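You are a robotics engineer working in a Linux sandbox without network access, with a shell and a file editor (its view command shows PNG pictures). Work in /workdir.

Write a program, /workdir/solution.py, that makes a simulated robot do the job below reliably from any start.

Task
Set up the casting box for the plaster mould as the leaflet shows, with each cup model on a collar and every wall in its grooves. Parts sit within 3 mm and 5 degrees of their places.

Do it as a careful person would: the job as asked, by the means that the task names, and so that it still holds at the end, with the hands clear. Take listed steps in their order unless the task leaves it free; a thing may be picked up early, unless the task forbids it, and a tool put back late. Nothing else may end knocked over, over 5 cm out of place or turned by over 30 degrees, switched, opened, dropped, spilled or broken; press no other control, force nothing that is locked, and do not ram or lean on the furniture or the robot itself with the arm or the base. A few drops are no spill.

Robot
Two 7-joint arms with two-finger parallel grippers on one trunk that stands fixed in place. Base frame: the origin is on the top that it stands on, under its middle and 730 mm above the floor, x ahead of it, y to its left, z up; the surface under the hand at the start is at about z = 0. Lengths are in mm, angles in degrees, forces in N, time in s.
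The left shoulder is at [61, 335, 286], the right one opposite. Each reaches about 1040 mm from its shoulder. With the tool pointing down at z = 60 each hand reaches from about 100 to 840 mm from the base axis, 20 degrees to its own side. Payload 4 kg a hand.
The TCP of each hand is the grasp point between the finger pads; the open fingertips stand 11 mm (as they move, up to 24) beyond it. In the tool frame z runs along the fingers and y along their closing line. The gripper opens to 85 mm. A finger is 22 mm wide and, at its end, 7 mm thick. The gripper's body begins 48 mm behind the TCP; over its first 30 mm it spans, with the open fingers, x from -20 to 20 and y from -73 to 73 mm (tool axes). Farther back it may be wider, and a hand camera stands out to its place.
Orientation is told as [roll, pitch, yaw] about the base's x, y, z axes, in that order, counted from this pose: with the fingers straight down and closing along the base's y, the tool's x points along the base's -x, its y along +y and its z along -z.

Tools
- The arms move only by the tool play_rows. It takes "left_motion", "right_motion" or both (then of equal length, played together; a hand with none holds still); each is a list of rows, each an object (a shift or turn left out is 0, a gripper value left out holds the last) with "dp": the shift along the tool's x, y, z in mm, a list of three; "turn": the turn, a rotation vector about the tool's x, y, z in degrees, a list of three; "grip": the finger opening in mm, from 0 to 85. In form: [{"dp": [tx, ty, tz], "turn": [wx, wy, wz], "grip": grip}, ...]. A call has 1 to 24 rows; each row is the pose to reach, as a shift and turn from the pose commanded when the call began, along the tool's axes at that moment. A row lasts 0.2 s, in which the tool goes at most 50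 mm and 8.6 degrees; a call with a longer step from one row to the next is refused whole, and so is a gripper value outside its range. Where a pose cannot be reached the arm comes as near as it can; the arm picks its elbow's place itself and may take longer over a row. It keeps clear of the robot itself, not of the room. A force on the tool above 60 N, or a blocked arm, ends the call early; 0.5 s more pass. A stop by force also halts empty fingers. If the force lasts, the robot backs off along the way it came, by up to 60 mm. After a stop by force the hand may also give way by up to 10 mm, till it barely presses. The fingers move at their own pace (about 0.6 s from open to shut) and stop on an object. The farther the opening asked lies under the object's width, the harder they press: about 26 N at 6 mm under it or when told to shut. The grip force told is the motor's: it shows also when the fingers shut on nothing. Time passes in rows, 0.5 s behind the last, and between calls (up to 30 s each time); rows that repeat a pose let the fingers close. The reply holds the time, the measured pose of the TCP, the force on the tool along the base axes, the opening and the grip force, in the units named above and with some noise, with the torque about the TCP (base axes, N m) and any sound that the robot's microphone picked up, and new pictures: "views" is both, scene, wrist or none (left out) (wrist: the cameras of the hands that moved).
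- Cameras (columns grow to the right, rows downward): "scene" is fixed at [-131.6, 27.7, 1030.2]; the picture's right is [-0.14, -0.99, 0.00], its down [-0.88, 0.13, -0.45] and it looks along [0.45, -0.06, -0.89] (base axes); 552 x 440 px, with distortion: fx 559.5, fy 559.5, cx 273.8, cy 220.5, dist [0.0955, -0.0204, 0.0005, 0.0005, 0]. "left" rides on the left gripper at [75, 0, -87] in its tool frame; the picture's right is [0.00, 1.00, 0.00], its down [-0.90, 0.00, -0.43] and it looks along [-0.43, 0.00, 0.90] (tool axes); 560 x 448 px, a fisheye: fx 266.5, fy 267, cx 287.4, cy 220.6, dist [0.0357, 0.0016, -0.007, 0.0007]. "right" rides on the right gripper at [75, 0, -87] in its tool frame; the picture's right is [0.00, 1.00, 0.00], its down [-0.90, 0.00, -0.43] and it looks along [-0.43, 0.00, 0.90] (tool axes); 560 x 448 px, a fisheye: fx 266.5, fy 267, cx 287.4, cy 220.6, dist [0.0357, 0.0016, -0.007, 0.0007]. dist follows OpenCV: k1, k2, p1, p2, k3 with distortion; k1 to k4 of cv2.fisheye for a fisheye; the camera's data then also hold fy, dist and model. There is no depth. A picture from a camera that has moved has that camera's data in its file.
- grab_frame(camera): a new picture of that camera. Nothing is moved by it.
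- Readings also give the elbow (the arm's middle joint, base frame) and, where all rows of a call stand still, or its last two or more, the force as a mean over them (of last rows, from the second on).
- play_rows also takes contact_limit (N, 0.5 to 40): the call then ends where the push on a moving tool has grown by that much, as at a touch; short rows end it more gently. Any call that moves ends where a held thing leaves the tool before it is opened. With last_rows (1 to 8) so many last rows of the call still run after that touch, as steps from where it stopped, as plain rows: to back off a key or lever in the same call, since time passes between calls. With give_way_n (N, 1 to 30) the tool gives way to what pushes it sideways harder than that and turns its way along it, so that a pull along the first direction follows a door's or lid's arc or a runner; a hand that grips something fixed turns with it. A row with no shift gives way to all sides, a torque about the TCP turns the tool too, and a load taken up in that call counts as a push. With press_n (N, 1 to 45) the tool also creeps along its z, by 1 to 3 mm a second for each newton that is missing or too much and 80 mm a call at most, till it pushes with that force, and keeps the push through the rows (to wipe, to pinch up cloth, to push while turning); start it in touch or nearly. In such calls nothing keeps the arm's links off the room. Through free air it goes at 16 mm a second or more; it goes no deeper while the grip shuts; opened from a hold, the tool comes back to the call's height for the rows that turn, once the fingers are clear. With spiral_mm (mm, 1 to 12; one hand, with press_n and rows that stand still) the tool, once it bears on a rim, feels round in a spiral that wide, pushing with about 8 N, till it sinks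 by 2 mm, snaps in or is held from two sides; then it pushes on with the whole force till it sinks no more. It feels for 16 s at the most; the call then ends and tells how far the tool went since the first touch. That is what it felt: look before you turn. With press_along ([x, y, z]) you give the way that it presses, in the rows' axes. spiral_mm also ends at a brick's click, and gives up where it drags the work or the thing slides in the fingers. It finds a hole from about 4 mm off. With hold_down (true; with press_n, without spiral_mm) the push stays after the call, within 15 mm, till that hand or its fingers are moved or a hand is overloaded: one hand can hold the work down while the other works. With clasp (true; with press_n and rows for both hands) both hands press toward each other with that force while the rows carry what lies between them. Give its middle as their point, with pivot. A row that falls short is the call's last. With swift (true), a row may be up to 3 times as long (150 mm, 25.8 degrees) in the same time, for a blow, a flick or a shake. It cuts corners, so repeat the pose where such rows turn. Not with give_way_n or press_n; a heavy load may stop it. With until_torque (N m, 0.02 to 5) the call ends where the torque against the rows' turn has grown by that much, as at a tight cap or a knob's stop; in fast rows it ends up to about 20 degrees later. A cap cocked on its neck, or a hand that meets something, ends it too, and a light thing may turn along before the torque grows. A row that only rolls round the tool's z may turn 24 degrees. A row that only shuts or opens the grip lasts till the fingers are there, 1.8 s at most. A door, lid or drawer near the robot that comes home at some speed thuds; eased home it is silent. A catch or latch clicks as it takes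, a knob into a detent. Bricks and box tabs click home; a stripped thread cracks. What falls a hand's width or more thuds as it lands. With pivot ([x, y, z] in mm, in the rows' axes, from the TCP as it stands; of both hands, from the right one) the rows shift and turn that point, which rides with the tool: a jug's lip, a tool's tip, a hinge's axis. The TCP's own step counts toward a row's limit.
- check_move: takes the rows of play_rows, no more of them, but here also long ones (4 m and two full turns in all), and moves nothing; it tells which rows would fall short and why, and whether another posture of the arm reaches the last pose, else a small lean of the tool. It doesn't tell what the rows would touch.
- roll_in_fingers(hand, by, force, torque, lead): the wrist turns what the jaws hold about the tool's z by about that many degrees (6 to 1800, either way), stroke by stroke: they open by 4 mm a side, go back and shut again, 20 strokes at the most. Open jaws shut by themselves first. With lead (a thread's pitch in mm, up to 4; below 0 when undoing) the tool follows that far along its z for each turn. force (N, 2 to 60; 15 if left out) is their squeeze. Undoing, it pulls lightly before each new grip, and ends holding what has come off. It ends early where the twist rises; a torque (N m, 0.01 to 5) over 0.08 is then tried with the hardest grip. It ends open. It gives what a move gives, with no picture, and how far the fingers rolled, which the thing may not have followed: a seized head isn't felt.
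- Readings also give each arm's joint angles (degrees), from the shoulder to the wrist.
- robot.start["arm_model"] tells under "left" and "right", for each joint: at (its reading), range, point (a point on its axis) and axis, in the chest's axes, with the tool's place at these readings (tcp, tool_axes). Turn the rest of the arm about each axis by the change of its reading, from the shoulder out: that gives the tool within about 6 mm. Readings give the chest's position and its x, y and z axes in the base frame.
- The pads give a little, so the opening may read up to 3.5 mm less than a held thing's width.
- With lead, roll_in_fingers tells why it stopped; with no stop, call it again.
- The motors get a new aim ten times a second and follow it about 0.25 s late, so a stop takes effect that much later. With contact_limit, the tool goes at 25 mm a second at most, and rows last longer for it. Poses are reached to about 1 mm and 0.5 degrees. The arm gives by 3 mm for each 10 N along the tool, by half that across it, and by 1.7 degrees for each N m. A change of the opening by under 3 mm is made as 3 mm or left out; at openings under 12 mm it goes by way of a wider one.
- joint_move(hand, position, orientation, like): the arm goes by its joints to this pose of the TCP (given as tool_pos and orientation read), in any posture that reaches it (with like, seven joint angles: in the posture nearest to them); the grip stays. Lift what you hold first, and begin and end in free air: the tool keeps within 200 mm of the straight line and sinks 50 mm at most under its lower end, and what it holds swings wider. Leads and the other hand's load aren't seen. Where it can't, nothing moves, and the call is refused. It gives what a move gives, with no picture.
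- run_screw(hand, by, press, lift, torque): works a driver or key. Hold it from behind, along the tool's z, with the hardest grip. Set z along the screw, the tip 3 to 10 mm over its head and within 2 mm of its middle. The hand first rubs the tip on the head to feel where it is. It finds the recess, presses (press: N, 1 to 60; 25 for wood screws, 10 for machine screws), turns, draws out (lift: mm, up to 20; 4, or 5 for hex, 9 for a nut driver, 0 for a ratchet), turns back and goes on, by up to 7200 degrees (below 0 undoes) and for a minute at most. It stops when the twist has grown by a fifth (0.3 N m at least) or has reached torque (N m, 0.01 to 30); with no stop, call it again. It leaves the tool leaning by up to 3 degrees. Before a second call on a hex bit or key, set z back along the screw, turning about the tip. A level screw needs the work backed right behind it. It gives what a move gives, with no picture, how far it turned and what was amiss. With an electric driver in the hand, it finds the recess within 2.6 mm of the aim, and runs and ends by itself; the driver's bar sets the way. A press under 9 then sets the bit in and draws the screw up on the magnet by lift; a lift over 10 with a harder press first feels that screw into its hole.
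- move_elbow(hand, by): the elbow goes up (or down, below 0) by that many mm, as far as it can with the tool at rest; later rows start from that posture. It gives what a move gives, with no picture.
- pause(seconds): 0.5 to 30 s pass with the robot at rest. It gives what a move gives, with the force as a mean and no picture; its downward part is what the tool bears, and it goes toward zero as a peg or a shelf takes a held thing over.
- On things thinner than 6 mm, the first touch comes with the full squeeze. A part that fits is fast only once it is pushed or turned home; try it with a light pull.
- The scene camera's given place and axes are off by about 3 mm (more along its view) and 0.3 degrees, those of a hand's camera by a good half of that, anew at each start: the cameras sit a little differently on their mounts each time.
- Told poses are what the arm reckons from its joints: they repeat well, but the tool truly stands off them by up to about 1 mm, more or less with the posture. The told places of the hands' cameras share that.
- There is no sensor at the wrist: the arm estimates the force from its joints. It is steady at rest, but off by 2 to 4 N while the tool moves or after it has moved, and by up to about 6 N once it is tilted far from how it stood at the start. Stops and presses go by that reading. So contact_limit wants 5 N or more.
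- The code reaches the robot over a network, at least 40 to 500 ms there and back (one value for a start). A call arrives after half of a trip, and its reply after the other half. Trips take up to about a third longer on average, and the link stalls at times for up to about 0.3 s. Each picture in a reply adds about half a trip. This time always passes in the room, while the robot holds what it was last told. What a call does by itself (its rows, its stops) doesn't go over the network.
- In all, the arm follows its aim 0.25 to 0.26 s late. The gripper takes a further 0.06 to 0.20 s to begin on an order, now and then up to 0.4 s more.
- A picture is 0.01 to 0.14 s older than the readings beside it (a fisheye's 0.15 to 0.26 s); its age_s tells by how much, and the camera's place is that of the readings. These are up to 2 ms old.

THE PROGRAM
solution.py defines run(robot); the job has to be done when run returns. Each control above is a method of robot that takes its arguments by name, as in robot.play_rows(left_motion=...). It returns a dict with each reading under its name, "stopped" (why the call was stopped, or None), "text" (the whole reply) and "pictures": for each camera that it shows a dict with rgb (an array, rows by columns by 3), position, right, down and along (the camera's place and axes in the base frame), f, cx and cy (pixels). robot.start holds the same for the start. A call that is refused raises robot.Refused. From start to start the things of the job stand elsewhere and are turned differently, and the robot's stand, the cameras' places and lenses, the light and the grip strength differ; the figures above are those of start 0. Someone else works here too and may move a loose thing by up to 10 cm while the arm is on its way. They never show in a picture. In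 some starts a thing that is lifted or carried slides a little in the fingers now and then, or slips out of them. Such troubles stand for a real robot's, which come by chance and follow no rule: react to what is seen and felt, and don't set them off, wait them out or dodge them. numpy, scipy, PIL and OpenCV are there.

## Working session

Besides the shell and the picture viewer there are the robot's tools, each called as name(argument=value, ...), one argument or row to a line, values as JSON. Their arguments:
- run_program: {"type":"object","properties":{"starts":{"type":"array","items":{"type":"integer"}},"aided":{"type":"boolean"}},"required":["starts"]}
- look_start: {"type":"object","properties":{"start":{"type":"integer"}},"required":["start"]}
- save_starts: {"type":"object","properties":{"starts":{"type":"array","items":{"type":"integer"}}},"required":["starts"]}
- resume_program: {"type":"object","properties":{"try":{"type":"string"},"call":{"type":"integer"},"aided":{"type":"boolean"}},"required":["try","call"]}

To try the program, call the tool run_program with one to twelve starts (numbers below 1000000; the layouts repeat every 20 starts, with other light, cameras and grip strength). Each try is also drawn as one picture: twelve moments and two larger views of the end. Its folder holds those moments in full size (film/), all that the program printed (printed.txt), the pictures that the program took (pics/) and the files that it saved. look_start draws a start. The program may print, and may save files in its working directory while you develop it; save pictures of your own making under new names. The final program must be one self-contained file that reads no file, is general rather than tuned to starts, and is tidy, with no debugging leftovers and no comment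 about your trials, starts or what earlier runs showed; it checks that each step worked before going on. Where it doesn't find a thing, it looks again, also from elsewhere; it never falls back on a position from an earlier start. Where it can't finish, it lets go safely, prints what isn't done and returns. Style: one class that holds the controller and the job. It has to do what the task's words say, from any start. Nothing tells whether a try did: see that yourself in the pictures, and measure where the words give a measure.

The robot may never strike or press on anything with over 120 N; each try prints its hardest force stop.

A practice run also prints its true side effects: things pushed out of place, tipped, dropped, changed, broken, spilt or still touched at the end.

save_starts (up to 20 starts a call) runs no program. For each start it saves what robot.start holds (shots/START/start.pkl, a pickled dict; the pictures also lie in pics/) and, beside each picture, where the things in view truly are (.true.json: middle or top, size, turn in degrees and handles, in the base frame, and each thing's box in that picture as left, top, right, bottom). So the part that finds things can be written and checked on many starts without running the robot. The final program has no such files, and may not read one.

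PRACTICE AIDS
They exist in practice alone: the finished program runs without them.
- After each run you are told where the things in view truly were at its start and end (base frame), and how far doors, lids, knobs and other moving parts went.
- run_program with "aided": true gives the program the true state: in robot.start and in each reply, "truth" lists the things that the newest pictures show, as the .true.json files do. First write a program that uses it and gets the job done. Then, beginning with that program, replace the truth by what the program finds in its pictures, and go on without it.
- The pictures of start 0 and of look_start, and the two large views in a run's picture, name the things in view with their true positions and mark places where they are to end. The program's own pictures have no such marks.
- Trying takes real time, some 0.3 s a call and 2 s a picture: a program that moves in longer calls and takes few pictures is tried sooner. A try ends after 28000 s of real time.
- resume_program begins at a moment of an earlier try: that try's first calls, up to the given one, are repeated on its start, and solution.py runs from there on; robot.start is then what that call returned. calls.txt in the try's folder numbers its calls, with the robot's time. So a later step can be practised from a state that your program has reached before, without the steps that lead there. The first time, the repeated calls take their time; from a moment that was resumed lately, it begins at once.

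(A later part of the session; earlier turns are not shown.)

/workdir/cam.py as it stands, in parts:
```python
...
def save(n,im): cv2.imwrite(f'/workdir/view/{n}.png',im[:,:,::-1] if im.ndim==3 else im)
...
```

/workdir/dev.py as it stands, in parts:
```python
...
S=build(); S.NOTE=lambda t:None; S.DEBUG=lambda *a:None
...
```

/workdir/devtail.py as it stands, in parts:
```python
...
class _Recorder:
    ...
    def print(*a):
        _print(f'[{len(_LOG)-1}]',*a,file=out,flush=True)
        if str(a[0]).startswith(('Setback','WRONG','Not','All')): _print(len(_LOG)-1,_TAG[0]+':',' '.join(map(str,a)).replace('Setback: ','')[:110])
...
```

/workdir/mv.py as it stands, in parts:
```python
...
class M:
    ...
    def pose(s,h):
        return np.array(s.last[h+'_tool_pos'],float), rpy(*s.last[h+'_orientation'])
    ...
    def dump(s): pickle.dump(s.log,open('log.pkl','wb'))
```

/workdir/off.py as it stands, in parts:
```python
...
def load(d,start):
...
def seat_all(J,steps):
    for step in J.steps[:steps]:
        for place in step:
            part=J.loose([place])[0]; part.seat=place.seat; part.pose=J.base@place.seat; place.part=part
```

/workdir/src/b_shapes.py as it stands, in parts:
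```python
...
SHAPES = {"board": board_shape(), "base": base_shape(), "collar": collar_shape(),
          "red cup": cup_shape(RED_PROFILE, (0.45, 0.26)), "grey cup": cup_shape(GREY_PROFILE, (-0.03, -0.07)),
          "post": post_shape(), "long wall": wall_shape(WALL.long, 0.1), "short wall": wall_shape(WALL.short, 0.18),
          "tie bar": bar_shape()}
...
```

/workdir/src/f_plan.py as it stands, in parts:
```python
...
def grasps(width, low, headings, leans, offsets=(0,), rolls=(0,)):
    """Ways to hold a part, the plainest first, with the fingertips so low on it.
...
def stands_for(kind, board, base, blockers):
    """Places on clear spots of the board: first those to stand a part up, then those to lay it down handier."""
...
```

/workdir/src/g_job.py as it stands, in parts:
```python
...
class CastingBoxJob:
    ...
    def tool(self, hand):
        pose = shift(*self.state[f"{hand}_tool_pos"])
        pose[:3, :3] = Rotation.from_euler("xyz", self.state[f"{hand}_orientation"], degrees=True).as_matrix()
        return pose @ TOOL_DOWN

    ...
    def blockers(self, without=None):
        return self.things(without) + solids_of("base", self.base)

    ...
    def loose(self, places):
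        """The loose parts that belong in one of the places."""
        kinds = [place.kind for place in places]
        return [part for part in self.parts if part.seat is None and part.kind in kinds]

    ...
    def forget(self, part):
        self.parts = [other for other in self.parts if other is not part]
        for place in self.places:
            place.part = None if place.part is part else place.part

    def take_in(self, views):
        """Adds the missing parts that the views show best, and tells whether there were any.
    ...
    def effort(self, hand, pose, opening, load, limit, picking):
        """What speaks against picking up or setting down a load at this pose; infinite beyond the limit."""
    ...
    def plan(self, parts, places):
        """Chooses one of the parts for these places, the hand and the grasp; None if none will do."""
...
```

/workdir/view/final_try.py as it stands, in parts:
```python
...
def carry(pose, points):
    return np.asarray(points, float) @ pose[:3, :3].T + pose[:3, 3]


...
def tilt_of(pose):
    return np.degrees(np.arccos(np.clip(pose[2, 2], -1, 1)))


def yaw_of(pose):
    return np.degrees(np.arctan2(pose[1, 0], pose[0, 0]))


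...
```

View /workdir/view/last.png

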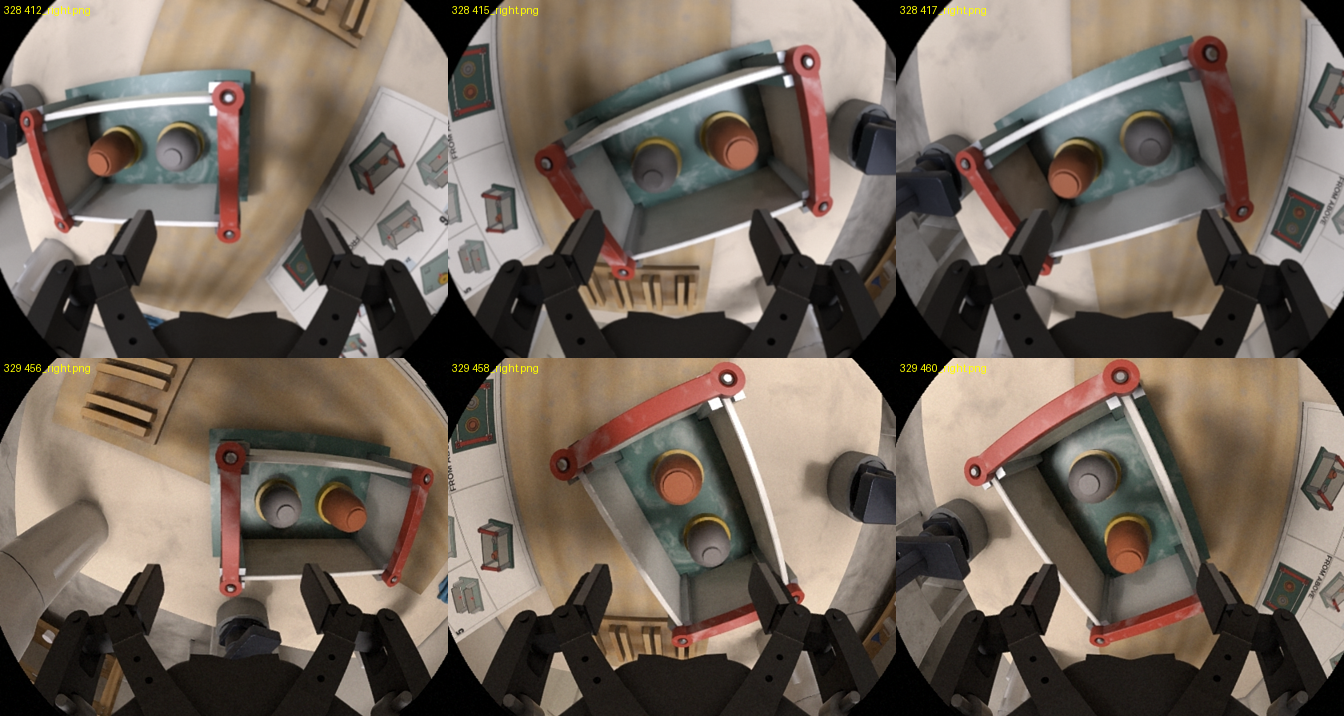

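```bash
cd /workdir && cat > measure.py <<'EOF'
import numpy as np, sys
# base; collars and cups; posts; long walls; short walls; bars  as (x, y, z, turn)
E = {
322: ((320,65,36,-90), [(320,106,39),(320,106,72),(320,25,39),(320,24,66)], [(380,-33,77,90),(380,163,77,180),(260,163,77,-90),(260,-33,77,0)], [(261,65,74,-90),(380,65,74,90)], [(320,-33,74,-180),(320,163,74,-180)], [(321,-35,124,-180),(321,165,124,-180)]),
323: ((211,-79,36,58), [(233,-44,39),(189,-114,72),(189,-114,39),(233,-44,66)], [(313,-28,77,148),(211,36,77,-122),(210,-194,77,58),(108,-130,77,-32)], [(160,-47,74,-122),(262,-111,74,-122)], [(262,4,74,-32),(159,-161,74,-32)], [(264,5,124,148),(158,-163,124,-32)]),
324: ((276,19,36,-34), [(311,-4,39),(243,43,72),(243,43,39),(311,-3,66)], [(391,14,77,146),(324,-85,77,56),(162,25,77,-34),(230,124,77,-124)], [(311,69,74,-35),(243,-30,74,-34)], [(357,-36,74,-124),(196,75,74,-124)], [(358,-37,124,56),(195,76,124,56)]),
325: ((304,57,36,103), [(295,97,39),(313,17,72),(313,17,39),(295,97,66)], [(384,-26,77,103),(341,165,77,-167),(224,140,77,-78),(267,-51,77,13)], [(245,44,74,-78),(362,70,74,-77)], [(283,152,74,12),(325,-39,74,12)], [(325,-40,124,13),(282,154,124,13)]),
326: ((217,59,36,-79), [(209,100,39),(209,99,72),(226,19,39),(226,19,66)], [(295,-25,77,101),(257,167,77,-168),(139,143,77,-78),(178,-49,77,11)], [(159,47,74,-78),(276,71,74,-79)], [(236,-37,74,-168),(198,155,74,-169)], [(237,-39,124,-168),(197,156,124,-169)]),
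327: ((258,-50,35,-1), [(299,-50,38),(216,-49,70),(217,-49,37),(298,-50,65)], [(354,-111,76,89),(356,9,76,179),(158,-108,74,-1),(160,12,74,-91)], [(256,-110,73,179),(258,10,73,179)], [(355,-51,74,-90),(159,-49,72,-91)], [(356,-51,124,90),(157,-48,121,-91)]),
328: ((255,27,35,21), [(294,42,38),(216,12,70),(217,13,37),(294,42,65)], [(324,119,77,-159),(367,7,77,111),(142,48,73,-69),(185,-64,74,21)], [(233,83,73,-159),(276,-29,73,-159)], [(346,63,75,-69)], [(162,-9,121,-69),(346,64,124,111)]),
329: ((253,37,36,115), [(271,0,39),(270,0,72),(236,74,39),(236,74,66)], [(349,-26,77,115),(265,151,77,-155),(241,-77,77,26),(157,99,77,-65)], [(199,11,74,-64),(307,62,74,-65)], [(294,-51,74,25),(211,125,74,26)], [(295,-53,124,26),(210,127,124,26)]),
330: ((254,20,35,28), [(291,39,39),(218,1,70),(218,1,37),(290,39,66)], [(312,119,77,-152),(368,13,78,118),(139,28,73,-62),(195,-78,74,28)], [(225,73,73,-153),(282,-32,74,-152)], [(340,65,75,-62),(167,-25,71,-62)], [(164,-26,121,-63),(340,67,124,118)]),
331: ((341,12,36,-90), [(341,-28,39),(341,53,72),(341,54,39),(341,-28,66)], [(401,110,77,-180),(401,-86,77,90),(281,110,77,-90),(281,-86,77,0)], [(401,13,74,90),(281,13,74,-90)], [(341,-86,74,-180),(341,110,74,0)], [(341,111,124,-180),(342,-88,124,0)]),
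}
for s,(b,*groups) in E.items():
    a=np.radians(b[3]); R=np.array([[np.cos(a),np.sin(a)],[-np.sin(a),np.cos(a)]])
    P=np.array([p[:3] for p in groups[1]],float)
    k=np.linalg.lstsq(np.c_[P[:,:2]-b[:2],np.ones(4)],P[:,2],rcond=None)[0]   # slope of the base
    worst=ang=0
    for g,(nx,ny),zs in zip(groups,((41,0),(97.4,59.5),(0,59.5),(97.4,0),(99.4,0)),((39,66,72),(77,),(74,),(74,),(124,))):
        for p in g:
            d=np.array(p[:2],float)-b[:2]; h=p[2]-b[2]-d@k[:2]
            l=np.abs(R@(d+k[:2]*h))
            worst=max(worst,np.linalg.norm([l[0]-nx,l[1]-ny,min(abs(h-(z-36)) for z in zs)]))
            if len(p)>3: ang=max(ang,abs((p[3]-b[3]+45)%90-45))
    print(s,'worst %.1f mm, %d deg'%(worst,ang))
EOF
python measure.py
```

```text
322 worst 1.2 mm, 0 deg
323 worst 1.4 mm, 0 deg
324 worst 2.0 mm, 1 deg
325 worst 1.5 mm, 1 deg
326 worst 1.3 mm, 1 deg
327 worst 1.8 mm, 1 deg
328 worst 1.8 mm, 0 deg
329 worst 1.5 mm, 1 deg
330 worst 1.4 mm, 1 deg
331 worst 1.2 mm, 0 deg
```

run_program(
  starts=[332,333,334,335,336,337,338,339],
)

```text
start 332: the program ran to its end; ended at 846 s after 359 calls; force stops 0; side effects: none; picture: runs/045_start332/film.png
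truly, at the start (base frame, mm): casting base middle [316.0, 12.0, 36.0], turned -89.0 degrees; model collar middle [262.0, -201.0, 19.0], turned 101.0 degrees; cup model middle [173.0, -359.0, 26.0], turned 142.0 degrees; model collar middle [270.0, -339.0, 19.0], turned 165.0 degrees; cup model middle [381.0, -340.0, 32.0], turned -63.0 degrees; corner post middle [347.0, -183.0, 68.0], turned -97.0 degrees; corner post middle [348.0, -268.0, 68.0], turned -92.0 degrees; corner post middle [432.0, -182.0, 68.0], turned 3.0 degrees; corner post middle [433.0, -267.0, 68.0], turned 8.0 degrees; long wall middle [428.0, 303.0, 66.0], turned -89.0 degrees; long wall middle [368.0, 302.0, 66.0], turned -89.0 degrees; short wall middle [308.0, 302.0, 66.0], turned -89.0 degrees; short wall middle [248.0, 301.0, 66.0], turned -89.0 degrees; tie bar middle [460.0, 123.0, 19.0], turned -91.0 degrees; tie bar middle [448.0, -39.0, 19.0], turned -81.0 degrees; mould board middle [356.0, 12.0, 6.0], turned -89.0 degrees
truly, at the end (base frame, mm): casting base middle [316.0, 12.0, 36.0], turned -89.0 degrees; model collar middle [315.0, 53.0, 39.0], turned 116.0 degrees; cup model middle [315.0, 53.0, 72.0], turned -112.0 degrees; model collar middle [316.0, -29.0, 39.0], turned -150.0 degrees; cup model middle [316.0, -30.0, 66.0], turned 13.0 degrees; corner post middle [377.0, -86.0, 77.0], turned 91.0 degrees; corner post middle [375.0, 110.0, 77.0], turned -179.0 degrees; corner post middle [255.0, 109.0, 77.0], turned -90.0 degrees; corner post middle [257.0, -87.0, 77.0], turned 1.0 degrees; long wall middle [376.0, 12.0, 74.0], turned -89.0 degrees; long wall middle [256.0, 11.0, 74.0], turned -89.0 degrees; short wall middle [316.0, -86.0, 74.0], turned -179.0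 degrees; short wall middle [315.0, 109.0, 74.0], turned 0.0 degrees; tie bar middle [315.0, 111.0, 124.0], turned -179.0 degrees; tie bar middle [317.0, -88.0, 124.0], turned -179.0 degrees; blue t-shirt middle [328.0, -576.0, 32.0], its own corners (two of the hem, then the upper outer ends) [[249.0, -580.0, 1.0], [321.0, -572.0, 1.0], [378.0, -674.0, 1.0], [274.0, -499.0, 1.0]], the middle of its top edge [412.0, -598.0, 5.0], 20% lying open
All parts are in their places.

start 333: the program ran to its end; ended at 1136 s after 446 calls; force stops 0; side effects: none; picture: runs/045_start333/film.png
truly, at the start (base frame, mm): casting base middle [268.0, 43.0, 35.0], turned 23.0 degrees; model collar middle [277.0, -137.0, 19.0], turned -69.0 degrees; cup model middle [161.0, -237.0, 26.0], turned -176.0 degrees; model collar middle [280.0, -285.0, 19.0], turned 89.0 degrees; cup model middle [481.0, -310.0, 32.0], turned -174.0 degrees; corner post middle [350.0, -130.0, 68.0], turned -98.0 degrees; corner post middle [350.0, -215.0, 68.0], turned -93.0 degrees; corner post middle [435.0, -130.0, 68.0], turned 2.0 degrees; corner post middle [435.0, -215.0, 68.0], turned 7.0 degrees; long wall middle [435.0, 355.0, 66.0], turned -90.0 degrees; long wall middle [375.0, 355.0, 66.0], turned -90.0 degrees; short wall middle [315.0, 355.0, 66.0], turned -90.0 degrees; short wall middle [255.0, 355.0, 66.0], turned -90.0 degrees; tie bar middle [482.0, 194.0, 19.0], turned -101.0 degrees; tie bar middle [465.0, -5.0, 19.0], turned -88.0 degrees; wall holder middle [345.0, 355.0, 28.0], turned -90.0 degrees
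truly, at the end (base frame, mm): casting base middle [267.0, 43.0, 35.0], turned 23.0 degrees; model collar middle [230.0, 27.0, 37.0], turned 58.0 degrees; cup model middle [229.0, 27.0, 70.0], turned -167.0 degrees; model collar middle [305.0, 59.0, 39.0], turned -158.0 degrees; cup model middle [305.0, 60.0, 66.0], turned 165.0 degrees; corner post middle [333.0, 137.0, 77.0], turned -157.0 degrees; corner post middle [380.0, 27.0, 77.0], turned 113.0 degrees; corner post middle [201.0, -51.0, 74.0], turned 23.0 degrees; corner post middle [153.0, 59.0, 74.0], turned -66.0 degrees; long wall middle [243.0, 98.0, 73.0], turned -156.0 degrees; long wall middle [291.0, -12.0, 74.0], turned -156.0 degrees; short wall middle [356.0, 82.0, 75.0], turned -67.0 degrees; short wall middle [177.0, 4.0, 72.0], turned 113.0 degrees; tie bar middle [175.0, 3.0, 121.0], turned -66.0 degrees; tie bar middle [357.0, 82.0, 124.0], turned -67.0 degrees; blue t-shirt middle [328.0, -526.0, 32.0], its own corners (two of the hem, then the upper outer ends) [[249.0, -530.0, 1.0], [321.0, -522.0, 1.0], [377.0, -624.0, 1.0], [273.0, -449.0, 1.0]], the middle of its top edge [412.0, -548.0, 5.0], 20% lying open
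Setback: the collar is not where it was.
Setback: the left hand fell short: its way is barred.
All parts are in their places.

start 334: the program ran to its end; ended at 979 s after 373 calls; force stops 0; side effects: none; picture: runs/045_start334/film.png
truly, at the start (base frame, mm): casting base middle [292.0, 120.0, 36.0], turned 92.0 degrees; model collar middle [260.0, -80.0, 19.0], turned -90.0 degrees; cup model middle [287.0, -260.0, 38.0], turned -63.0 degrees; model collar middle [179.0, -163.0, 7.0], turned -103.0 degrees; cup model middle [498.0, -179.0, 32.0], turned 122.0 degrees; corner post middle [350.0, -80.0, 68.0], turned -98.0 degrees; corner post middle [350.0, -165.0, 68.0], turned -93.0 degrees; corner post middle [435.0, -80.0, 68.0], turned 2.0 degrees; corner post middle [435.0, -165.0, 68.0], turned 7.0 degrees; long wall middle [435.0, 405.0, 66.0], turned -90.0 degrees; long wall middle [375.0, 405.0, 66.0], turned -90.0 degrees; short wall middle [315.0, 405.0, 66.0], turned -90.0 degrees; short wall middle [255.0, 405.0, 66.0], turned -90.0 degrees; tie bar middle [465.0, 225.0, 19.0], turned -92.0 degrees; tie bar middle [465.0, 45.0, 19.0], turned -88.0 degrees; mould board middle [360.0, 115.0, 6.0], turned -90.0 degrees
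truly, at the end (base frame, mm): casting base middle [292.0, 120.0, 36.0], turned 92.0 degrees; model collar middle [291.0, 162.0, 39.0], turned -178.0 degrees; cup model middle [293.0, 79.0, 72.0], turned -17.0 degrees; model collar middle [293.0, 79.0, 39.0], turned -41.0 degrees; cup model middle [291.0, 161.0, 66.0], turned 64.0 degrees; corner post middle [349.0, 219.0, 77.0], turned -178.0 degrees; corner post middle [354.0, 24.0, 77.0], turned 92.0 degrees; corner post middle [235.0, 20.0, 77.0], turned 2.0 degrees; corner post middle [229.0, 216.0, 77.0], turned -88.0 degrees; long wall middle [352.0, 122.0, 74.0], turned -89.0 degrees; long wall middle [232.0, 118.0, 74.0], turned -89.0 degrees; short wall middle [294.0, 22.0, 74.0], turned 2.0 degrees; short wall middle [289.0, 217.0, 74.0], turned -178.0 degrees; tie bar middle [294.0, 20.0, 124.0], turned 2.0 degrees; tie bar middle [290.0, 220.0, 124.0], turned -178.0 degrees; blue t-shirt middle [328.0, -476.0, 32.0], its own corners (two of the hem, then the upper outer ends) [[249.0, -480.0, 1.0], [321.0, -472.0, 1.0], [377.0, -574.0, 1.0], [273.0, -399.0, 1.0]], the middle of its top edge [412.0, -498.0, 5.0], 20% lying open
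Setback: the grey cup is not where it was.
All parts are in their places.

start 335: the program ran to its end; ended at 921 s after 372 calls; force stops 0; side effects: none; picture: runs/045_start335/film.png
truly, at the start (base frame, mm): casting base middle [220.0, 72.0, 36.0], turned -109.0 degrees; model collar middle [222.0, -122.0, 19.0], turned -5.0 degrees; cup model middle [144.0, -326.0, 33.0], turned -115.0 degrees; model collar middle [210.0, -220.0, 19.0], turned -90.0 degrees; cup model middle [393.0, -322.0, 32.0], turned -100.0 degrees; corner post middle [300.0, -130.0, 68.0], turned -98.0 degrees; corner post middle [300.0, -215.0, 68.0], turned -93.0 degrees; corner post middle [385.0, -130.0, 68.0], turned 2.0 degrees; corner post middle [385.0, -215.0, 68.0], turned 7.0 degrees; long wall middle [385.0, 355.0, 66.0], turned -90.0 degrees; long wall middle [325.0, 355.0, 66.0], turned -90.0 degrees; short wall middle [265.0, 355.0, 66.0], turned -90.0 degrees; short wall middle [205.0, 355.0, 66.0], turned -90.0 degrees; tie bar middle [415.0, 175.0, 19.0], turned -92.0 degrees; tie bar middle [415.0, -5.0, 19.0], turned -88.0 degrees; wall holder middle [295.0, 355.0, 28.0], turned -90.0 degrees
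truly, at the end (base frame, mm): casting base middle [220.0, 72.0, 36.0], turned -109.0 degrees; model collar middle [234.0, 110.0, 39.0], turned 155.0 degrees; cup model middle [234.0, 111.0, 72.0], turned -149.0 degrees; model collar middle [207.0, 33.0, 39.0], turned -113.0 degrees; cup model middle [207.0, 33.0, 66.0], turned 91.0 degrees; corner post middle [309.0, 145.0, 77.0], turned 161.0 degrees; corner post middle [245.0, -40.0, 77.0], turned 71.0 degrees; corner post middle [131.0, -1.0, 77.0], turned -18.0 degrees; corner post middle [195.0, 184.0, 77.0], turned -109.0 degrees; long wall middle [277.0, 53.0, 74.0], turned 71.0 degrees; long wall middle [163.0, 91.0, 74.0], turned 71.0 degrees; short wall middle [252.0, 164.0, 74.0], turned 161.0 degrees; short wall middle [189.0, -21.0, 74.0], turned 161.0 degrees; tie bar middle [187.0, -22.0, 124.0], turned -19.0 degrees; tie bar middle [253.0, 166.0, 124.0], turned -19.0 degrees; blue t-shirt middle [278.0, -526.0, 32.0], its own corners (two of the hem, then the upper outer ends) [[199.0, -530.0, 1.0], [271.0, -522.0, 1.0], [327.0, -624.0, 1.0], [223.0, -449.0, 1.0]], the middle of its top edge [362.0, -548.0, 5.0], 20% lying open
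All parts are in their places.

start 336: the program ran to its end; ended at 1096 s after 395 calls; force stops 0; side effects: none; picture: runs/045_start336/film.png
truly, at the start (base frame, mm): casting base middle [254.0, -81.0, 35.0], turned 24.0 degrees; model collar middle [260.0, -280.0, 19.0], turned -90.0 degrees; cup model middle [235.0, -483.0, 38.0], turned -44.0 degrees; model collar middle [242.0, -367.0, 19.0], turned -177.0 degrees; cup model middle [435.0, -429.0, 32.0], turned 74.0 degrees; corner post middle [350.0, -280.0, 68.0], turned -98.0 degrees; corner post middle [350.0, -365.0, 68.0], turned -93.0 degrees; corner post middle [435.0, -280.0, 68.0], turned 2.0 degrees; corner post middle [435.0, -365.0, 68.0], turned 7.0 degrees; long wall middle [435.0, 205.0, 66.0], turned -90.0 degrees; long wall middle [375.0, 205.0, 66.0], turned -90.0 degrees; short wall middle [315.0, 205.0, 66.0], turned -90.0 degrees; short wall middle [255.0, 205.0, 66.0], turned -90.0 degrees; tie bar middle [465.0, 25.0, 19.0], turned -92.0 degrees; tie bar middle [465.0, -155.0, 19.0], turned -88.0 degrees; wall holder middle [345.0, 205.0, 28.0], turned -90.0 degrees
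truly, at the end (base frame, mm): casting base middle [253.0, -81.0, 35.0], turned 23.0 degrees; model collar middle [291.0, -65.0, 39.0], turned -81.0 degrees; cup model middle [215.0, -98.0, 70.0], turned 40.0 degrees; model collar middle [215.0, -97.0, 37.0], turned -93.0 degrees; cup model middle [290.0, -65.0, 66.0], turned 158.0 degrees; corner post middle [366.0, -97.0, 77.0], turned 113.0 degrees; corner post middle [319.0, 13.0, 77.0], turned -156.0 degrees; corner post middle [187.0, -175.0, 74.0], turned 23.0 degrees; corner post middle [139.0, -65.0, 73.0], turned -67.0 degrees; long wall middle [229.0, -26.0, 73.0], turned -157.0 degrees; long wall middle [276.0, -136.0, 74.0], turned -156.0 degrees; short wall middle [343.0, -43.0, 75.0], turned -66.0 degrees; short wall middle [163.0, -119.0, 71.0], turned 113.0 degrees; tie bar middle [343.0, -42.0, 124.0], turned -67.0 degrees; tie bar middle [160.0, -120.0, 121.0], turned -67.0 degrees; blue t-shirt middle [328.0, -676.0, 32.0], its own corners (two of the hem, then the upper outer ends) [[249.0, -680.0, 1.0], [321.0, -672.0, 1.0], [378.0, -774.0, 1.0], [274.0, -599.0, 1.0]], the middle of its top edge [412.0, -698.0, 5.0], 20% lying open
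Setback: the post has slipped out of the fingers.
Setback: the short wall has slipped out of the fingers.
All parts are in their places.

start 337: the program ran to its end; ended at 716 s after 154 calls; force stops 0; side effects: none; picture: runs/045_start337/film.png
truly, at the start (base frame, mm): casting base middle [310.0, 15.0, 36.0], turned 104.0 degrees; model collar middle [265.0, -201.0, 19.0], turned 88.0 degrees; cup model middle [192.0, -375.0, 33.0], turned 180.0 degrees; model collar middle [218.0, -294.0, 19.0], turned -149.0 degrees; cup model middle [371.0, -349.0, 32.0], turned -73.0 degrees; corner post middle [349.0, -194.0, 68.0], turned -98.0 degrees; corner post middle [349.0, -279.0, 68.0], turned -93.0 degrees; corner post middle [434.0, -194.0, 68.0], turned 2.0 degrees; corner post middle [434.0, -279.0, 68.0], turned 7.0 degrees; long wall middle [437.0, 291.0, 66.0], turned -90.0 degrees; long wall middle [377.0, 291.0, 66.0], turned -90.0 degrees; short wall middle [317.0, 291.0, 66.0], turned -90.0 degrees; short wall middle [257.0, 292.0, 66.0], turned -90.0 degrees; tie bar middle [466.0, 111.0, 19.0], turned -92.0 degrees; tie bar middle [465.0, -69.0, 19.0], turned -88.0 degrees; wall holder middle [347.0, 291.0, 28.0], turned -90.0 degrees
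truly, at the end (base frame, mm): casting base middle [310.0, 15.0, 36.0], turned 104.0 degrees; model collar middle [300.0, 55.0, 39.0], turned 103.0 degrees; cup model middle [162.0, -343.0, 23.0], turned -78.0 degrees; model collar middle [320.0, -24.0, 39.0], turned -150.0 degrees; cup model middle [300.0, 55.0, 66.0], turned 156.0 degrees; corner post middle [349.0, -194.0, 68.0], turned -98.0 degrees; corner post middle [349.0, -279.0, 68.0], turned -93.0 degrees; corner post middle [434.0, -194.0, 68.0], turned 2.0 degrees; corner post middle [434.0, -279.0, 68.0], turned 7.0 degrees; long wall middle [437.0, 291.0, 66.0], turned -90.0 degrees; long wall middle [377.0, 291.0, 66.0], turned -90.0 degrees; short wall middle [317.0, 291.0, 66.0], turned -90.0 degrees; short wall middle [257.0, 292.0, 66.0], turned -90.0 degrees; tie bar middle [466.0, 111.0, 19.0], turned -92.0 degrees; tie bar middle [465.0, -69.0, 19.0], turned -88.0 degrees; blue t-shirt middle [328.0, -576.0, 32.0], its own corners (two of the hem, then the upper outer ends) [[249.0, -580.0, 1.0], [321.0, -572.0, 1.0], [378.0, -674.0, 1.0], [274.0, -499.0, 1.0]], the middle of its top edge [412.0, -598.0, 5.0], 20% lying open
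Setback: the grey cup has slipped out of the fingers.
Setback: the red cup has slipped out of the fingers.
Setback: no red cup is to be had.
Setback: no red cup is to be had.
Setback: no red cup is to be had.
Setback: no red cup is to be had.
Setback: no red cup is to be had.
Setback: no red cup is to be had.
Setback: no red cup is to be had.
Setback: no red cup is to be had.
Not done: red cup, post, post, post, post, long wall, long wall, short wall, short wall, tie bar, tie bar.

start 338: the program ran to its end; ended at 959 s after 372 calls; force stops 0; side effects: none; picture: runs/045_start338/film.png
truly, at the start (base frame, mm): casting base middle [267.0, 51.0, 36.0], turned -47.0 degrees; model collar middle [264.0, -179.0, 19.0], turned -78.0 degrees; cup model middle [316.0, -358.0, 38.0], turned -19.0 degrees; model collar middle [201.0, -260.0, 16.0], turned -176.0 degrees; cup model middle [392.0, -351.0, 32.0], turned 38.0 degrees; corner post middle [348.0, -166.0, 68.0], turned -97.0 degrees; corner post middle [349.0, -251.0, 68.0], turned -92.0 degrees; corner post middle [433.0, -165.0, 68.0], turned 3.0 degrees; corner post middle [434.0, -250.0, 68.0], turned 8.0 degrees; long wall middle [429.0, 320.0, 66.0], turned -89.0 degrees; long wall middle [369.0, 319.0, 66.0], turned -89.0 degrees; short wall middle [309.0, 319.0, 66.0], turned -89.0 degrees; short wall middle [249.0, 318.0, 66.0], turned -89.0 degrees; tie bar middle [461.0, 140.0, 19.0], turned -91.0 degrees; tie bar middle [447.0, -61.0, 19.0], turned 90.0 degrees; wall holder middle [339.0, 319.0, 28.0], turned -89.0 degrees
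truly, at the end (base frame, mm): casting base middle [267.0, 51.0, 36.0], turned -47.0 degrees; model collar middle [240.0, 82.0, 39.0], turned -20.0 degrees; cup model middle [240.0, 82.0, 72.0], turned 69.0 degrees; model collar middle [295.0, 21.0, 39.0], turned -110.0 degrees; cup model middle [296.0, 21.0, 66.0], turned -115.0 degrees; corner post middle [290.0, -62.0, 77.0], turned 41.0 degrees; corner post middle [378.0, 20.0, 77.0], turned 133.0 degrees; corner post middle [157.0, 83.0, 77.0], turned -47.0 degrees; corner post middle [245.0, 164.0, 77.0], turned -137.0 degrees; long wall middle [312.0, 92.0, 74.0], turned -48.0 degrees; long wall middle [224.0, 11.0, 74.0], turned -47.0 degrees; short wall middle [334.0, -22.0, 74.0], turned -137.0 degrees; short wall middle [202.0, 123.0, 74.0], turned -137.0 degrees; tie bar middle [335.0, -23.0, 124.0], turned 43.0 degrees; tie bar middle [201.0, 124.0, 124.0], turned -137.0 degrees; blue t-shirt middle [328.0, -576.0, 32.0], its own corners (two of the hem, then the upper outer ends) [[249.0, -580.0, 1.0], [321.0, -572.0, 1.0], [378.0, -674.0, 1.0], [274.0, -499.0, 1.0]], the middle of its top edge [412.0, -598.0, 5.0], 20% lying open
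Setback: the collar is not where it was.
All parts are in their places.

start 339: the program ran to its end; ended at 972 s after 361 calls; force stops 0; side effects: none; picture: runs/045_start339/film.png
truly, at the start (base frame, mm): casting base middle [320.0, 15.0, 36.0], turned -90.0 degrees; model collar middle [260.0, -180.0, 19.0], turned -90.0 degrees; cup model middle [174.0, -277.0, 26.0], turned 23.0 degrees; model collar middle [175.0, -359.0, 7.0], turned 2.0 degrees; cup model middle [448.0, -318.0, 32.0], turned 179.0 degrees; corner post middle [350.0, -180.0, 68.0], turned -98.0 degrees; corner post middle [350.0, -265.0, 68.0], turned -93.0 degrees; corner post middle [435.0, -180.0, 68.0], turned 2.0 degrees; corner post middle [435.0, -265.0, 68.0], turned 7.0 degrees; long wall middle [435.0, 305.0, 66.0], turned -90.0 degrees; long wall middle [375.0, 305.0, 66.0], turned -90.0 degrees; short wall middle [315.0, 305.0, 66.0], turned -90.0 degrees; short wall middle [255.0, 305.0, 66.0], turned -90.0 degrees; tie bar middle [465.0, 125.0, 19.0], turned -92.0 degrees; tie bar middle [447.0, -57.0, 19.0], turned 95.0 degrees; wall holder middle [345.0, 305.0, 28.0], turned -90.0 degrees
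truly, at the end (base frame, mm): casting base middle [320.0, 15.0, 36.0], turned -90.0 degrees; model collar middle [320.0, 56.0, 39.0], turned -60.0 degrees; cup model middle [319.0, 56.0, 72.0], turned 68.0 degrees; model collar middle [320.0, -26.0, 39.0], turned 78.0 degrees; cup model middle [320.0, -26.0, 66.0], turned -122.0 degrees; corner post middle [380.0, -83.0, 77.0], turned 90.0 degrees; corner post middle [380.0, 113.0, 77.0], turned 180.0 degrees; corner post middle [260.0, 113.0, 77.0], turned -90.0 degrees; corner post middle [260.0, -83.0, 77.0], turned 0.0 degrees; long wall middle [380.0, 16.0, 74.0], turned -90.0 degrees; long wall middle [260.0, 16.0, 74.0], turned -90.0 degrees; short wall middle [320.0, -82.0, 74.0], turned -180.0 degrees; short wall middle [320.0, 113.0, 74.0], turned 0.0 degrees; tie bar middle [321.0, 115.0, 124.0], turned -180.0 degrees; tie bar middle [320.0, -84.0, 124.0], turned 180.0 degrees; blue t-shirt middle [328.0, -576.0, 32.0], its own corners (two of the hem, then the upper outer ends) [[249.0, -580.0, 1.0], [321.0, -572.0, 1.0], [378.0, -674.0, 1.0], [274.0, -499.0, 1.0]], the middle of its top edge [412.0, -598.0, 5.0], 20% lying open
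All parts are in their places.
```

```bash
cd /workdir && cat off.py && grep -n "" runs/045_start337/calls.txt | sed -n '78,125p' | cut -c1-170; ls runs/045_start337/pics | grep png | tr '\n' ' '
```

```text
"""Offline rebuild of a final-build try from its pics."""
from dev import *
import json,types
def load(d,start):
    st=pickle.load(open(f'shots/{start}/start.pkl','rb'))
    R=types.SimpleNamespace(start=st,Refused=Exception)
    J=S.CastingBoxJob(R); told={h:m.copy() for h,m in J.mounts.items()}; V={}
    for f in sorted(glob.glob(f'runs/{d}/pics/*_*.json')):
        n,h=f.split('/')[-1][:-5].split('_')
        if h=='scene': continue
        p=json.load(open(f)); p['rgb']=cv2.imread(f[:-4]+'png')[...,::-1].copy()
        v=S.make_view(p,S.told_camera(p)@S.inverse(told[h]),85,J.mounts[h]); v.rgb=p['rgb']; v.hand=h; v.n=int(n)
        if int(n): V[int(n)]=v
    order=iter(V.values())
    J.glance=lambda hand:next(order); J.look_from=lambda *a:next(order); J.search=lambda s:None
    J.survey()
    return J,V
def seat_all(J,steps):
    for step in J.steps[:steps]:
        for place in step:
            part=J.loose([place])[0]; part.seat=place.seat; part.pose=J.base@place.seat; place.part=part
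78:78 256.9 s play_rows
79:79 260.4 s play_rows
80:80 262.1 s play_rows
81:81 264.5 s play_rows
82:82 265.9 s play_rows
83:83 267.4 s play_rows
84:84 268.9 s play_rows
85:85 278.3 s joint_move
86:86 279.6 s play_rows
87:87 290.0 s joint_move
88:88 291.2 s play_rows
89:89 322.6 s joint_move
90:90 323.0 s check_move
91:91 324.3 s play_rows
92:92 326.9 s play_rows
93:93 328.4 s play_rows
94:94 332.1 s play_rows
95:95 333.9 s play_rows
96:96 335.6 s play_rows
97:97 337.2 s play_rows
98:98 338.5 s play_rows
99:99 350.1 s joint_move
100:100 350.5 s check_move
101:101 351.7 s play_rows
102:102 354.1 s play_rows
103:103 355.9 s play_rows
104:104 357.4 s play_rows
105:105 360.9 s play_rows
106:106 362.1 s play_rows
107:107 363.9 s play_rows
108:108 365.4 s play_rows
109:109 375.8 s play_rows
110:110 379.2 s joint_move
111:111 382.3 s joint_move
112:112 382.6 s check_move
113:113 383.9 s play_rows
114:114 386.0 s play_rows
115:115 387.6 s play_rows
116:116 391.1 s play_rows
117:117 393.0 s play_rows
118:118 394.7 s play_rows
119:119 396.3 s play_rows
120:120 398.0 s play_rows
121:121 399.5 s play_rows
122:122 405.2 s joint_move
123:123 406.5 s play_rows
124:124 416.9 s joint_move
125:125 418.1 s play_rows
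000_left.png 000_right.png 000_scene.png 001_left.png 002_right.png 009_left.png 011_left.png 015_left.png 018_left.png 026_right.png 028_right.png 031_right.png 034_right.png 037_right.png 041_right.png 042_right.png 044_right.png 049_right.png 053_right.png 054_right.png 061_right.png 066_right.png 067_right.png 069_right.png 074_right.png 078_right.png 079_right.png 086_right.png 091_right.png 093_right.png 097_right.png 098_right.png 100_right.png 109_right.png 111_right.png 115_right.png 116_right.png 118_right.png 122_right.png 126_right.png 127_right.png 133_right.png 139_right.png 140_right.png 142_right.png 150_right.png 152_right.png 156_right.png 158_right.png 161_right.png 163_right.png 166_right.png 168_right.png 171_right.png 173_right.png 176_right.png 178_right.png 181_right.png 183_right.png 186_right.png 188_right.png 
```

save_starts(
  starts=[337,333],
)

```text
shots/337: start.pkl, pics/000_scene.true.json, pics/000_right.true.json, pics/000_left.true.json
shots/333: start.pkl, pics/000_scene.true.json, pics/000_right.true.json, pics/000_left.true.json
```

```bash
cd /workdir && python - <<'EOF'
from PIL import Image, ImageDraw
fs=['139','140','142','150','152','156']
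W,H=448,358
im=Image.new('RGB',(W*3,H*2))
for i,f in enumerate(fs):
    p=Image.open(f'runs/045_start337/pics/{f}_right.png').convert('RGB').resize((W,H)); ImageDraw.Draw(p).text((4,4),f,fill=(255,255,0)); im.paste(p,((i%3)*W,(i//3)*H))
im.save('view/a.png')
EOF
cat dev.py | head -30
```

```text
import sys,pickle,glob,importlib.util,numpy as np,cv2
from cam import sheet,save,truth
np.set_printoptions(precision=2,suppress=True,linewidth=160)
def build(parts='abcdefgh'):
    src=''.join(open(f).read() for f in sorted(glob.glob('/workdir/src/*.py')) if f.split('/')[-1][0] in parts)
    import types; m=types.ModuleType('sol'); exec(compile(src,'sol','exec'),m.__dict__); return m
S=build(); S.NOTE=lambda t:None; S.DEBUG=lambda *a:None
def toolpose(l,h):
    T=np.eye(4); T[:3,:3]=S.Rotation.from_euler('xyz',l[h+'_orientation'],degrees=True).as_matrix(); T=T@S.TOOL_DOWN; T[:3,3]=l[h+'_tool_pos']; return T
def views(d,mounts=None):
    L=pickle.load(open(d+'/log.pkl','rb')); mounts={} if mounts is None else mounts; out=[]
    for h in S.HANDS: mounts[h]=S.inverse(toolpose(L[0],h))@S.told_camera(L[0]['pictures'][h])
    for n,l in enumerate(L):
        for h,p in l.get('pictures',{}).items():
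            if h=='scene' or h+'_orientation' not in l: continue
            v=S.make_view(p,toolpose(l,h),l[h+'_grip_width'],mounts[h]); v.hand=h; v.rgb=p['rgb']; v.tag=l.get('tag',''); v.l=l; v.n=n; out.append(v)
    return out
def overlay(v,items,z=3,pad=20,jaws=False,crop=True,gain=1):
    im=cv2.resize(np.clip(v.rgb*gain,0,255).astype(np.uint8),None,fx=z,fy=z,interpolation=cv2.INTER_CUBIC); allp=[]
    for kind,pose,bl in items:
        e=S.find_edges(v,S.SHAPES[kind],pose,S.sight(v,bl)[2],3)
        if not len(e.points): continue
        px=S.project(v,e.points)[0]; ag=S.matches(e.offsets,e.weights,np.zeros(len(px)),1.0)[1]; allp.append(px)
        for p,a in zip(px,ag): cv2.circle(im,tuple(np.round(((p+.5)*z-.5)*8).astype(int)),8,(0,255,0) if a>0.4 else (255,0,255),-1,cv2.LINE_AA,3)
    if jaws:
        uv=np.stack(np.meshgrid(np.arange(0,560,1.),np.arange(0,448,1.)),-1).reshape(-1,2)
        a=(uv-v.centre)/v.focal; td=np.linalg.norm(a,axis=1)+1e-9; t=td.copy()
        for _ in range(9): t=td/np.polyval([*v.lens[::-1],1.0],t*t)
        P=S.carry(S.camera_of(v),300*np.column_stack([a/td[:,None]*np.sin(t)[:,None],np.cos(t)]))
        m=(~S.unblocked(v,P,S.sight(v)[2],0)).reshape(448,560).astype(np.uint8)
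```

View /workdir/view/a.png

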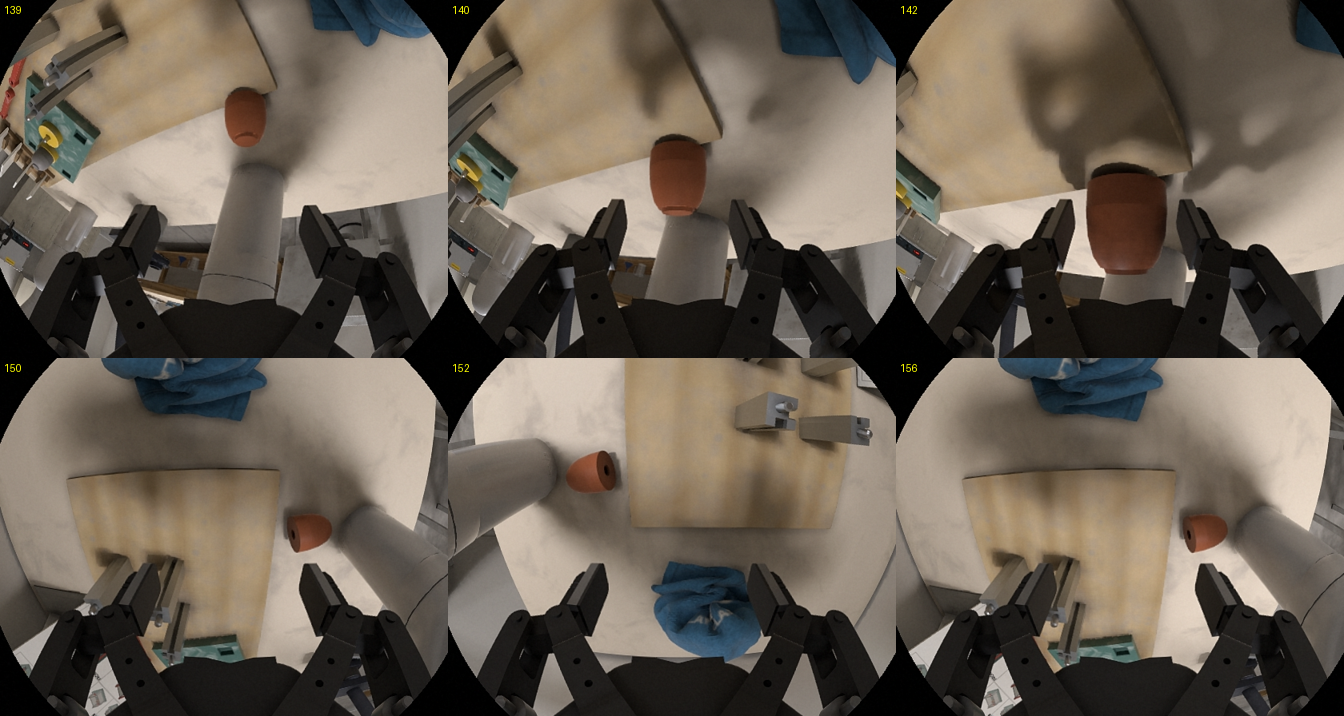

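```bash
cd /workdir && cat > t50.py <<'EOF'
from off import *
import time
J,V=load('045_start337',337)
print([(p.kind,p.pose[:3,3].round()) for p in J.parts])
for p in [p for p in J.parts if p.kind=='red cup']: J.forget(p)
seat_all(J,1)
place=J.steps[1][1]; part=J.loose([place])[0]; part.seat=place.seat; part.pose=J.base@place.seat; place.part=part
J.tried=[('right',np.eye(4))]
J.take_in([V[150],V[152]])
cup=[p for p in J.parts if p.kind=='red cup'][0]
print(cup.pose, S.tilt_of(cup.pose))
pickle.dump((J.parts,J.base,J.board,J.bays,J.arms),open('state337.pkl','wb'))
J.parked={'left'}
def test():
    for i,stands in enumerate(S.stands_for('red cup',J.board,J.base,J.blockers()+J.bays)):
        t=time.time(); plan=J.plan([cup],stands)
        print(i,len(stands),plan and (plan.cost,plan.hand,plan.way.style,S.tilt_of(cup.pose@plan.way.tool@S.TOOL_DOWN)),time.time()-t)
test()
for hand in S.HANDS:
  ok=[]
  for way in S.grasps(48,5,S.ALL_ROUND,S.STEEP_LEANS+(105,-105,120,-120,135,-135)).ways:
    e=J.effort(hand,cup.pose@way.tool,64,S.carry(way.grip,S.SHAPES['red cup'].skin),np.inf,True)
    if e<np.inf: ok.append((way.style[0],round(S.yaw_of(way.pads)),round(e)))
  print(hand,ok)
EOF
python t50.py
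```

```text
[('collar', array([ 265., -200.,   12.])), ('tie bar', array([466., 111.,  12.])), ('red cup', array([ 203., -374.,    9.])), ('tie bar', array([465., -68.,  12.])), ('collar', array([ 218., -293.,   11.])), ('post', array([ 434., -278.,   12.])), ('post', array([ 349., -278.,   11.])), ('post', array([ 433., -193.,   12.])), ('long wall', array([438., 291.,  24.])), ('long wall', array([378., 291.,  23.])), ('post', array([ 349., -192.,   12.])), ('short wall', array([257., 292.,  23.])), ('short wall', array([317., 292.,  23.])), ('grey cup', array([ 372., -348.,   12.]))]
[[   0.05    0.19   -0.98  187.45]
 [   0.31   -0.93   -0.17 -338.04]
 [  -0.95   -0.3    -0.11   25.1 ]
 [   0.      0.      0.      1.  ]] 96.21520270107568
0 9 None 0.6665420532226562
1 0 None 0.6585326194763184
left [(-120, 15, 39), (-120, 30, 9), (135, -150, 28)]
right [(120, 180, 29), (-120, 0, 24), (135, 180, 32), (135, -150, 58), (-135, 0, 54)]
```

```bash
cd /workdir && cat runs/045_start333/printed.txt; awk '{print $1,$2,$4}' runs/045_start333/calls.txt | awk 'NR>1{d=$2-p; if(d>14) print $0, "gap", d} {p=$2}' | head -40; ls runs/045_start333/pics | grep png | sed 's/.png//' | tr '\n' ' '
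```

```text
Setback: the collar is not where it was.
Setback: the left hand fell short: its way is barred.
All parts are in their places.
27 120.3 joint_move gap 37.9
40 188.0 joint_move gap 34.7
86 325.5 joint_move gap 23.9
106 374.5 play_rows gap 15.1
173 540.6 joint_move gap 14.2
347 912.6 joint_move gap 14.1
401 1035.5 joint_move gap 14.4
000_left 000_right 000_scene 001_left 002_right 009_left 011_left 015_left 017_left 026_right 028_right 031_right 034_right 037_right 041_right 042_right 044_right 051_right 054_right 058_right 059_right 061_right 066_right 070_right 071_right 078_right 083_right 084_right 086_right 091_right 094_right 095_right 102_right 106_right 108_right 112_right 113_right 115_right 119_right 123_right 124_right 130_right 135_right 136_right 138_right 142_right 146_right 147_right 153_right 158_right 160_right 163_right 164_right 167_right 171_right 174_right 175_right 182_right 185_right 186_right 189_right 193_right 196_right 197_right 204_right 207_right 208_right 210_right 215_right 218_right 219_right 225_right 229_right 230_right 232_right 236_right 239_right 240_right 247_right 249_right 251_right 257_left 258_left 260_left 264_left 267_left 268_left 279_left 282_left 283_left 285_left 289_left 293_left 294_left 304_left 306_left 315_left 317_left 327_left 329_left 338_left 352_left 354_left 356_left 358_left 362_left 363_left 365_left 369_left 372_left 373_left 383_left 386_left 388_left 391_left 392_left 394_left 398_left 401_left 403_left 413_left 417_left 418_left 420_left 424_left 429_left 430_left 440_left 442_left 444_left 448_left 449_left 451_left 455_left 458_left 459_left 465_left 468_left 469_left 471_left 475_left 479_left 480_left 486_left 488_left 490_left 
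```

```bash
cd /workdir && python - <<'EOF'
from PIL import Image, ImageDraw
import json
fs=['304','306','315','317','327','329','338','352']
W,H=336,269
im=Image.new('RGB',(W*4,H*2))
for i,f in enumerate(fs):
    p=Image.open(f'runs/045_start333/pics/{f}_left.png').convert('RGB').resize((W,H)); ImageDraw.Draw(p).text((4,4),f,fill=(255,255,0)); im.paste(p,((i%4)*W,(i//4)*H))
    j=json.load(open(f'runs/045_start333/pics/{f}_left.json')); print(f,[round(x) for x in j['position']],[round(x,2) for x in j['along']])
im.save('view/a.png')
EOF
sed -n '255,325p' runs/045_start333/calls.txt | awk '{printf "%s:%s:%s ", $1,$2,substr($4,1,5)}'
```

```text
304 [175, 71, 281] [0.41, 0.14, -0.9]
306 [175, 71, 311] [0.4, 0.14, -0.9]
315 [172, 69, 280] [0.41, 0.14, -0.9]
317 [175, 70, 311] [0.4, 0.14, -0.9]
327 [177, 68, 280] [0.41, 0.14, -0.9]
329 [175, 67, 311] [0.41, 0.14, -0.9]
338 [171, 60, 281] [0.41, 0.14, -0.9]
352 [381, 280, 266] [-0.0, 0.43, -0.9]
255:708.5:check 256:709.6:play_ 257:711.3:play_ 258:713.2:play_ 259:714.3:play_ 260:715.6:play_ 261:717.0:play_ 262:718.5:play_ 263:719.6:play_ 264:721.9:play_ 265:723.4:play_ 266:724.5:play_ 267:726.6:play_ 268:727.8:play_ 269:729.9:play_ 270:731.0:play_ 271:732.3:play_ 272:733.7:play_ 273:735.2:play_ 274:736.3:play_ 275:738.5:play_ 276:740.0:play_ 277:741.1:play_ 278:743.2:play_ 279:744.3:play_ 280:746.4:play_ 281:747.6:play_ 282:748.9:play_ 283:750.3:play_ 284:751.8:play_ 285:752.9:play_ 286:755.1:play_ 287:756.7:play_ 288:757.9:play_ 289:759.9:play_ 290:761.0:play_ 291:763.1:play_ 292:764.2:play_ 293:765.6:play_ 294:766.7:play_ 295:768.2:play_ 296:769.4:play_ 297:771.6:play_ 298:773.0:play_ 299:774.1:play_ 300:775.4:play_ 301:778.6:joint 302:781.5:joint 303:782.9:joint 304:784.5:play_ 305:788.0:play_ 306:789.4:play_ 307:790.9:play_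 308:792.0:play_ 309:793.7:play_ 310:795.6:play_ 311:798.9:joint 312:800.1:play_ 313:810.3:joint 314:811.4:play_ 315:818.8:joint 316:820.0:play_ 317:830.1:joint 318:831.3:play_ 319:839.5:joint 320:839.7:check 321:840.9:play_ 322:842.8:play_ 323:844.2:play_ 324:847.4:play_ 325:848.8:play_ 
```

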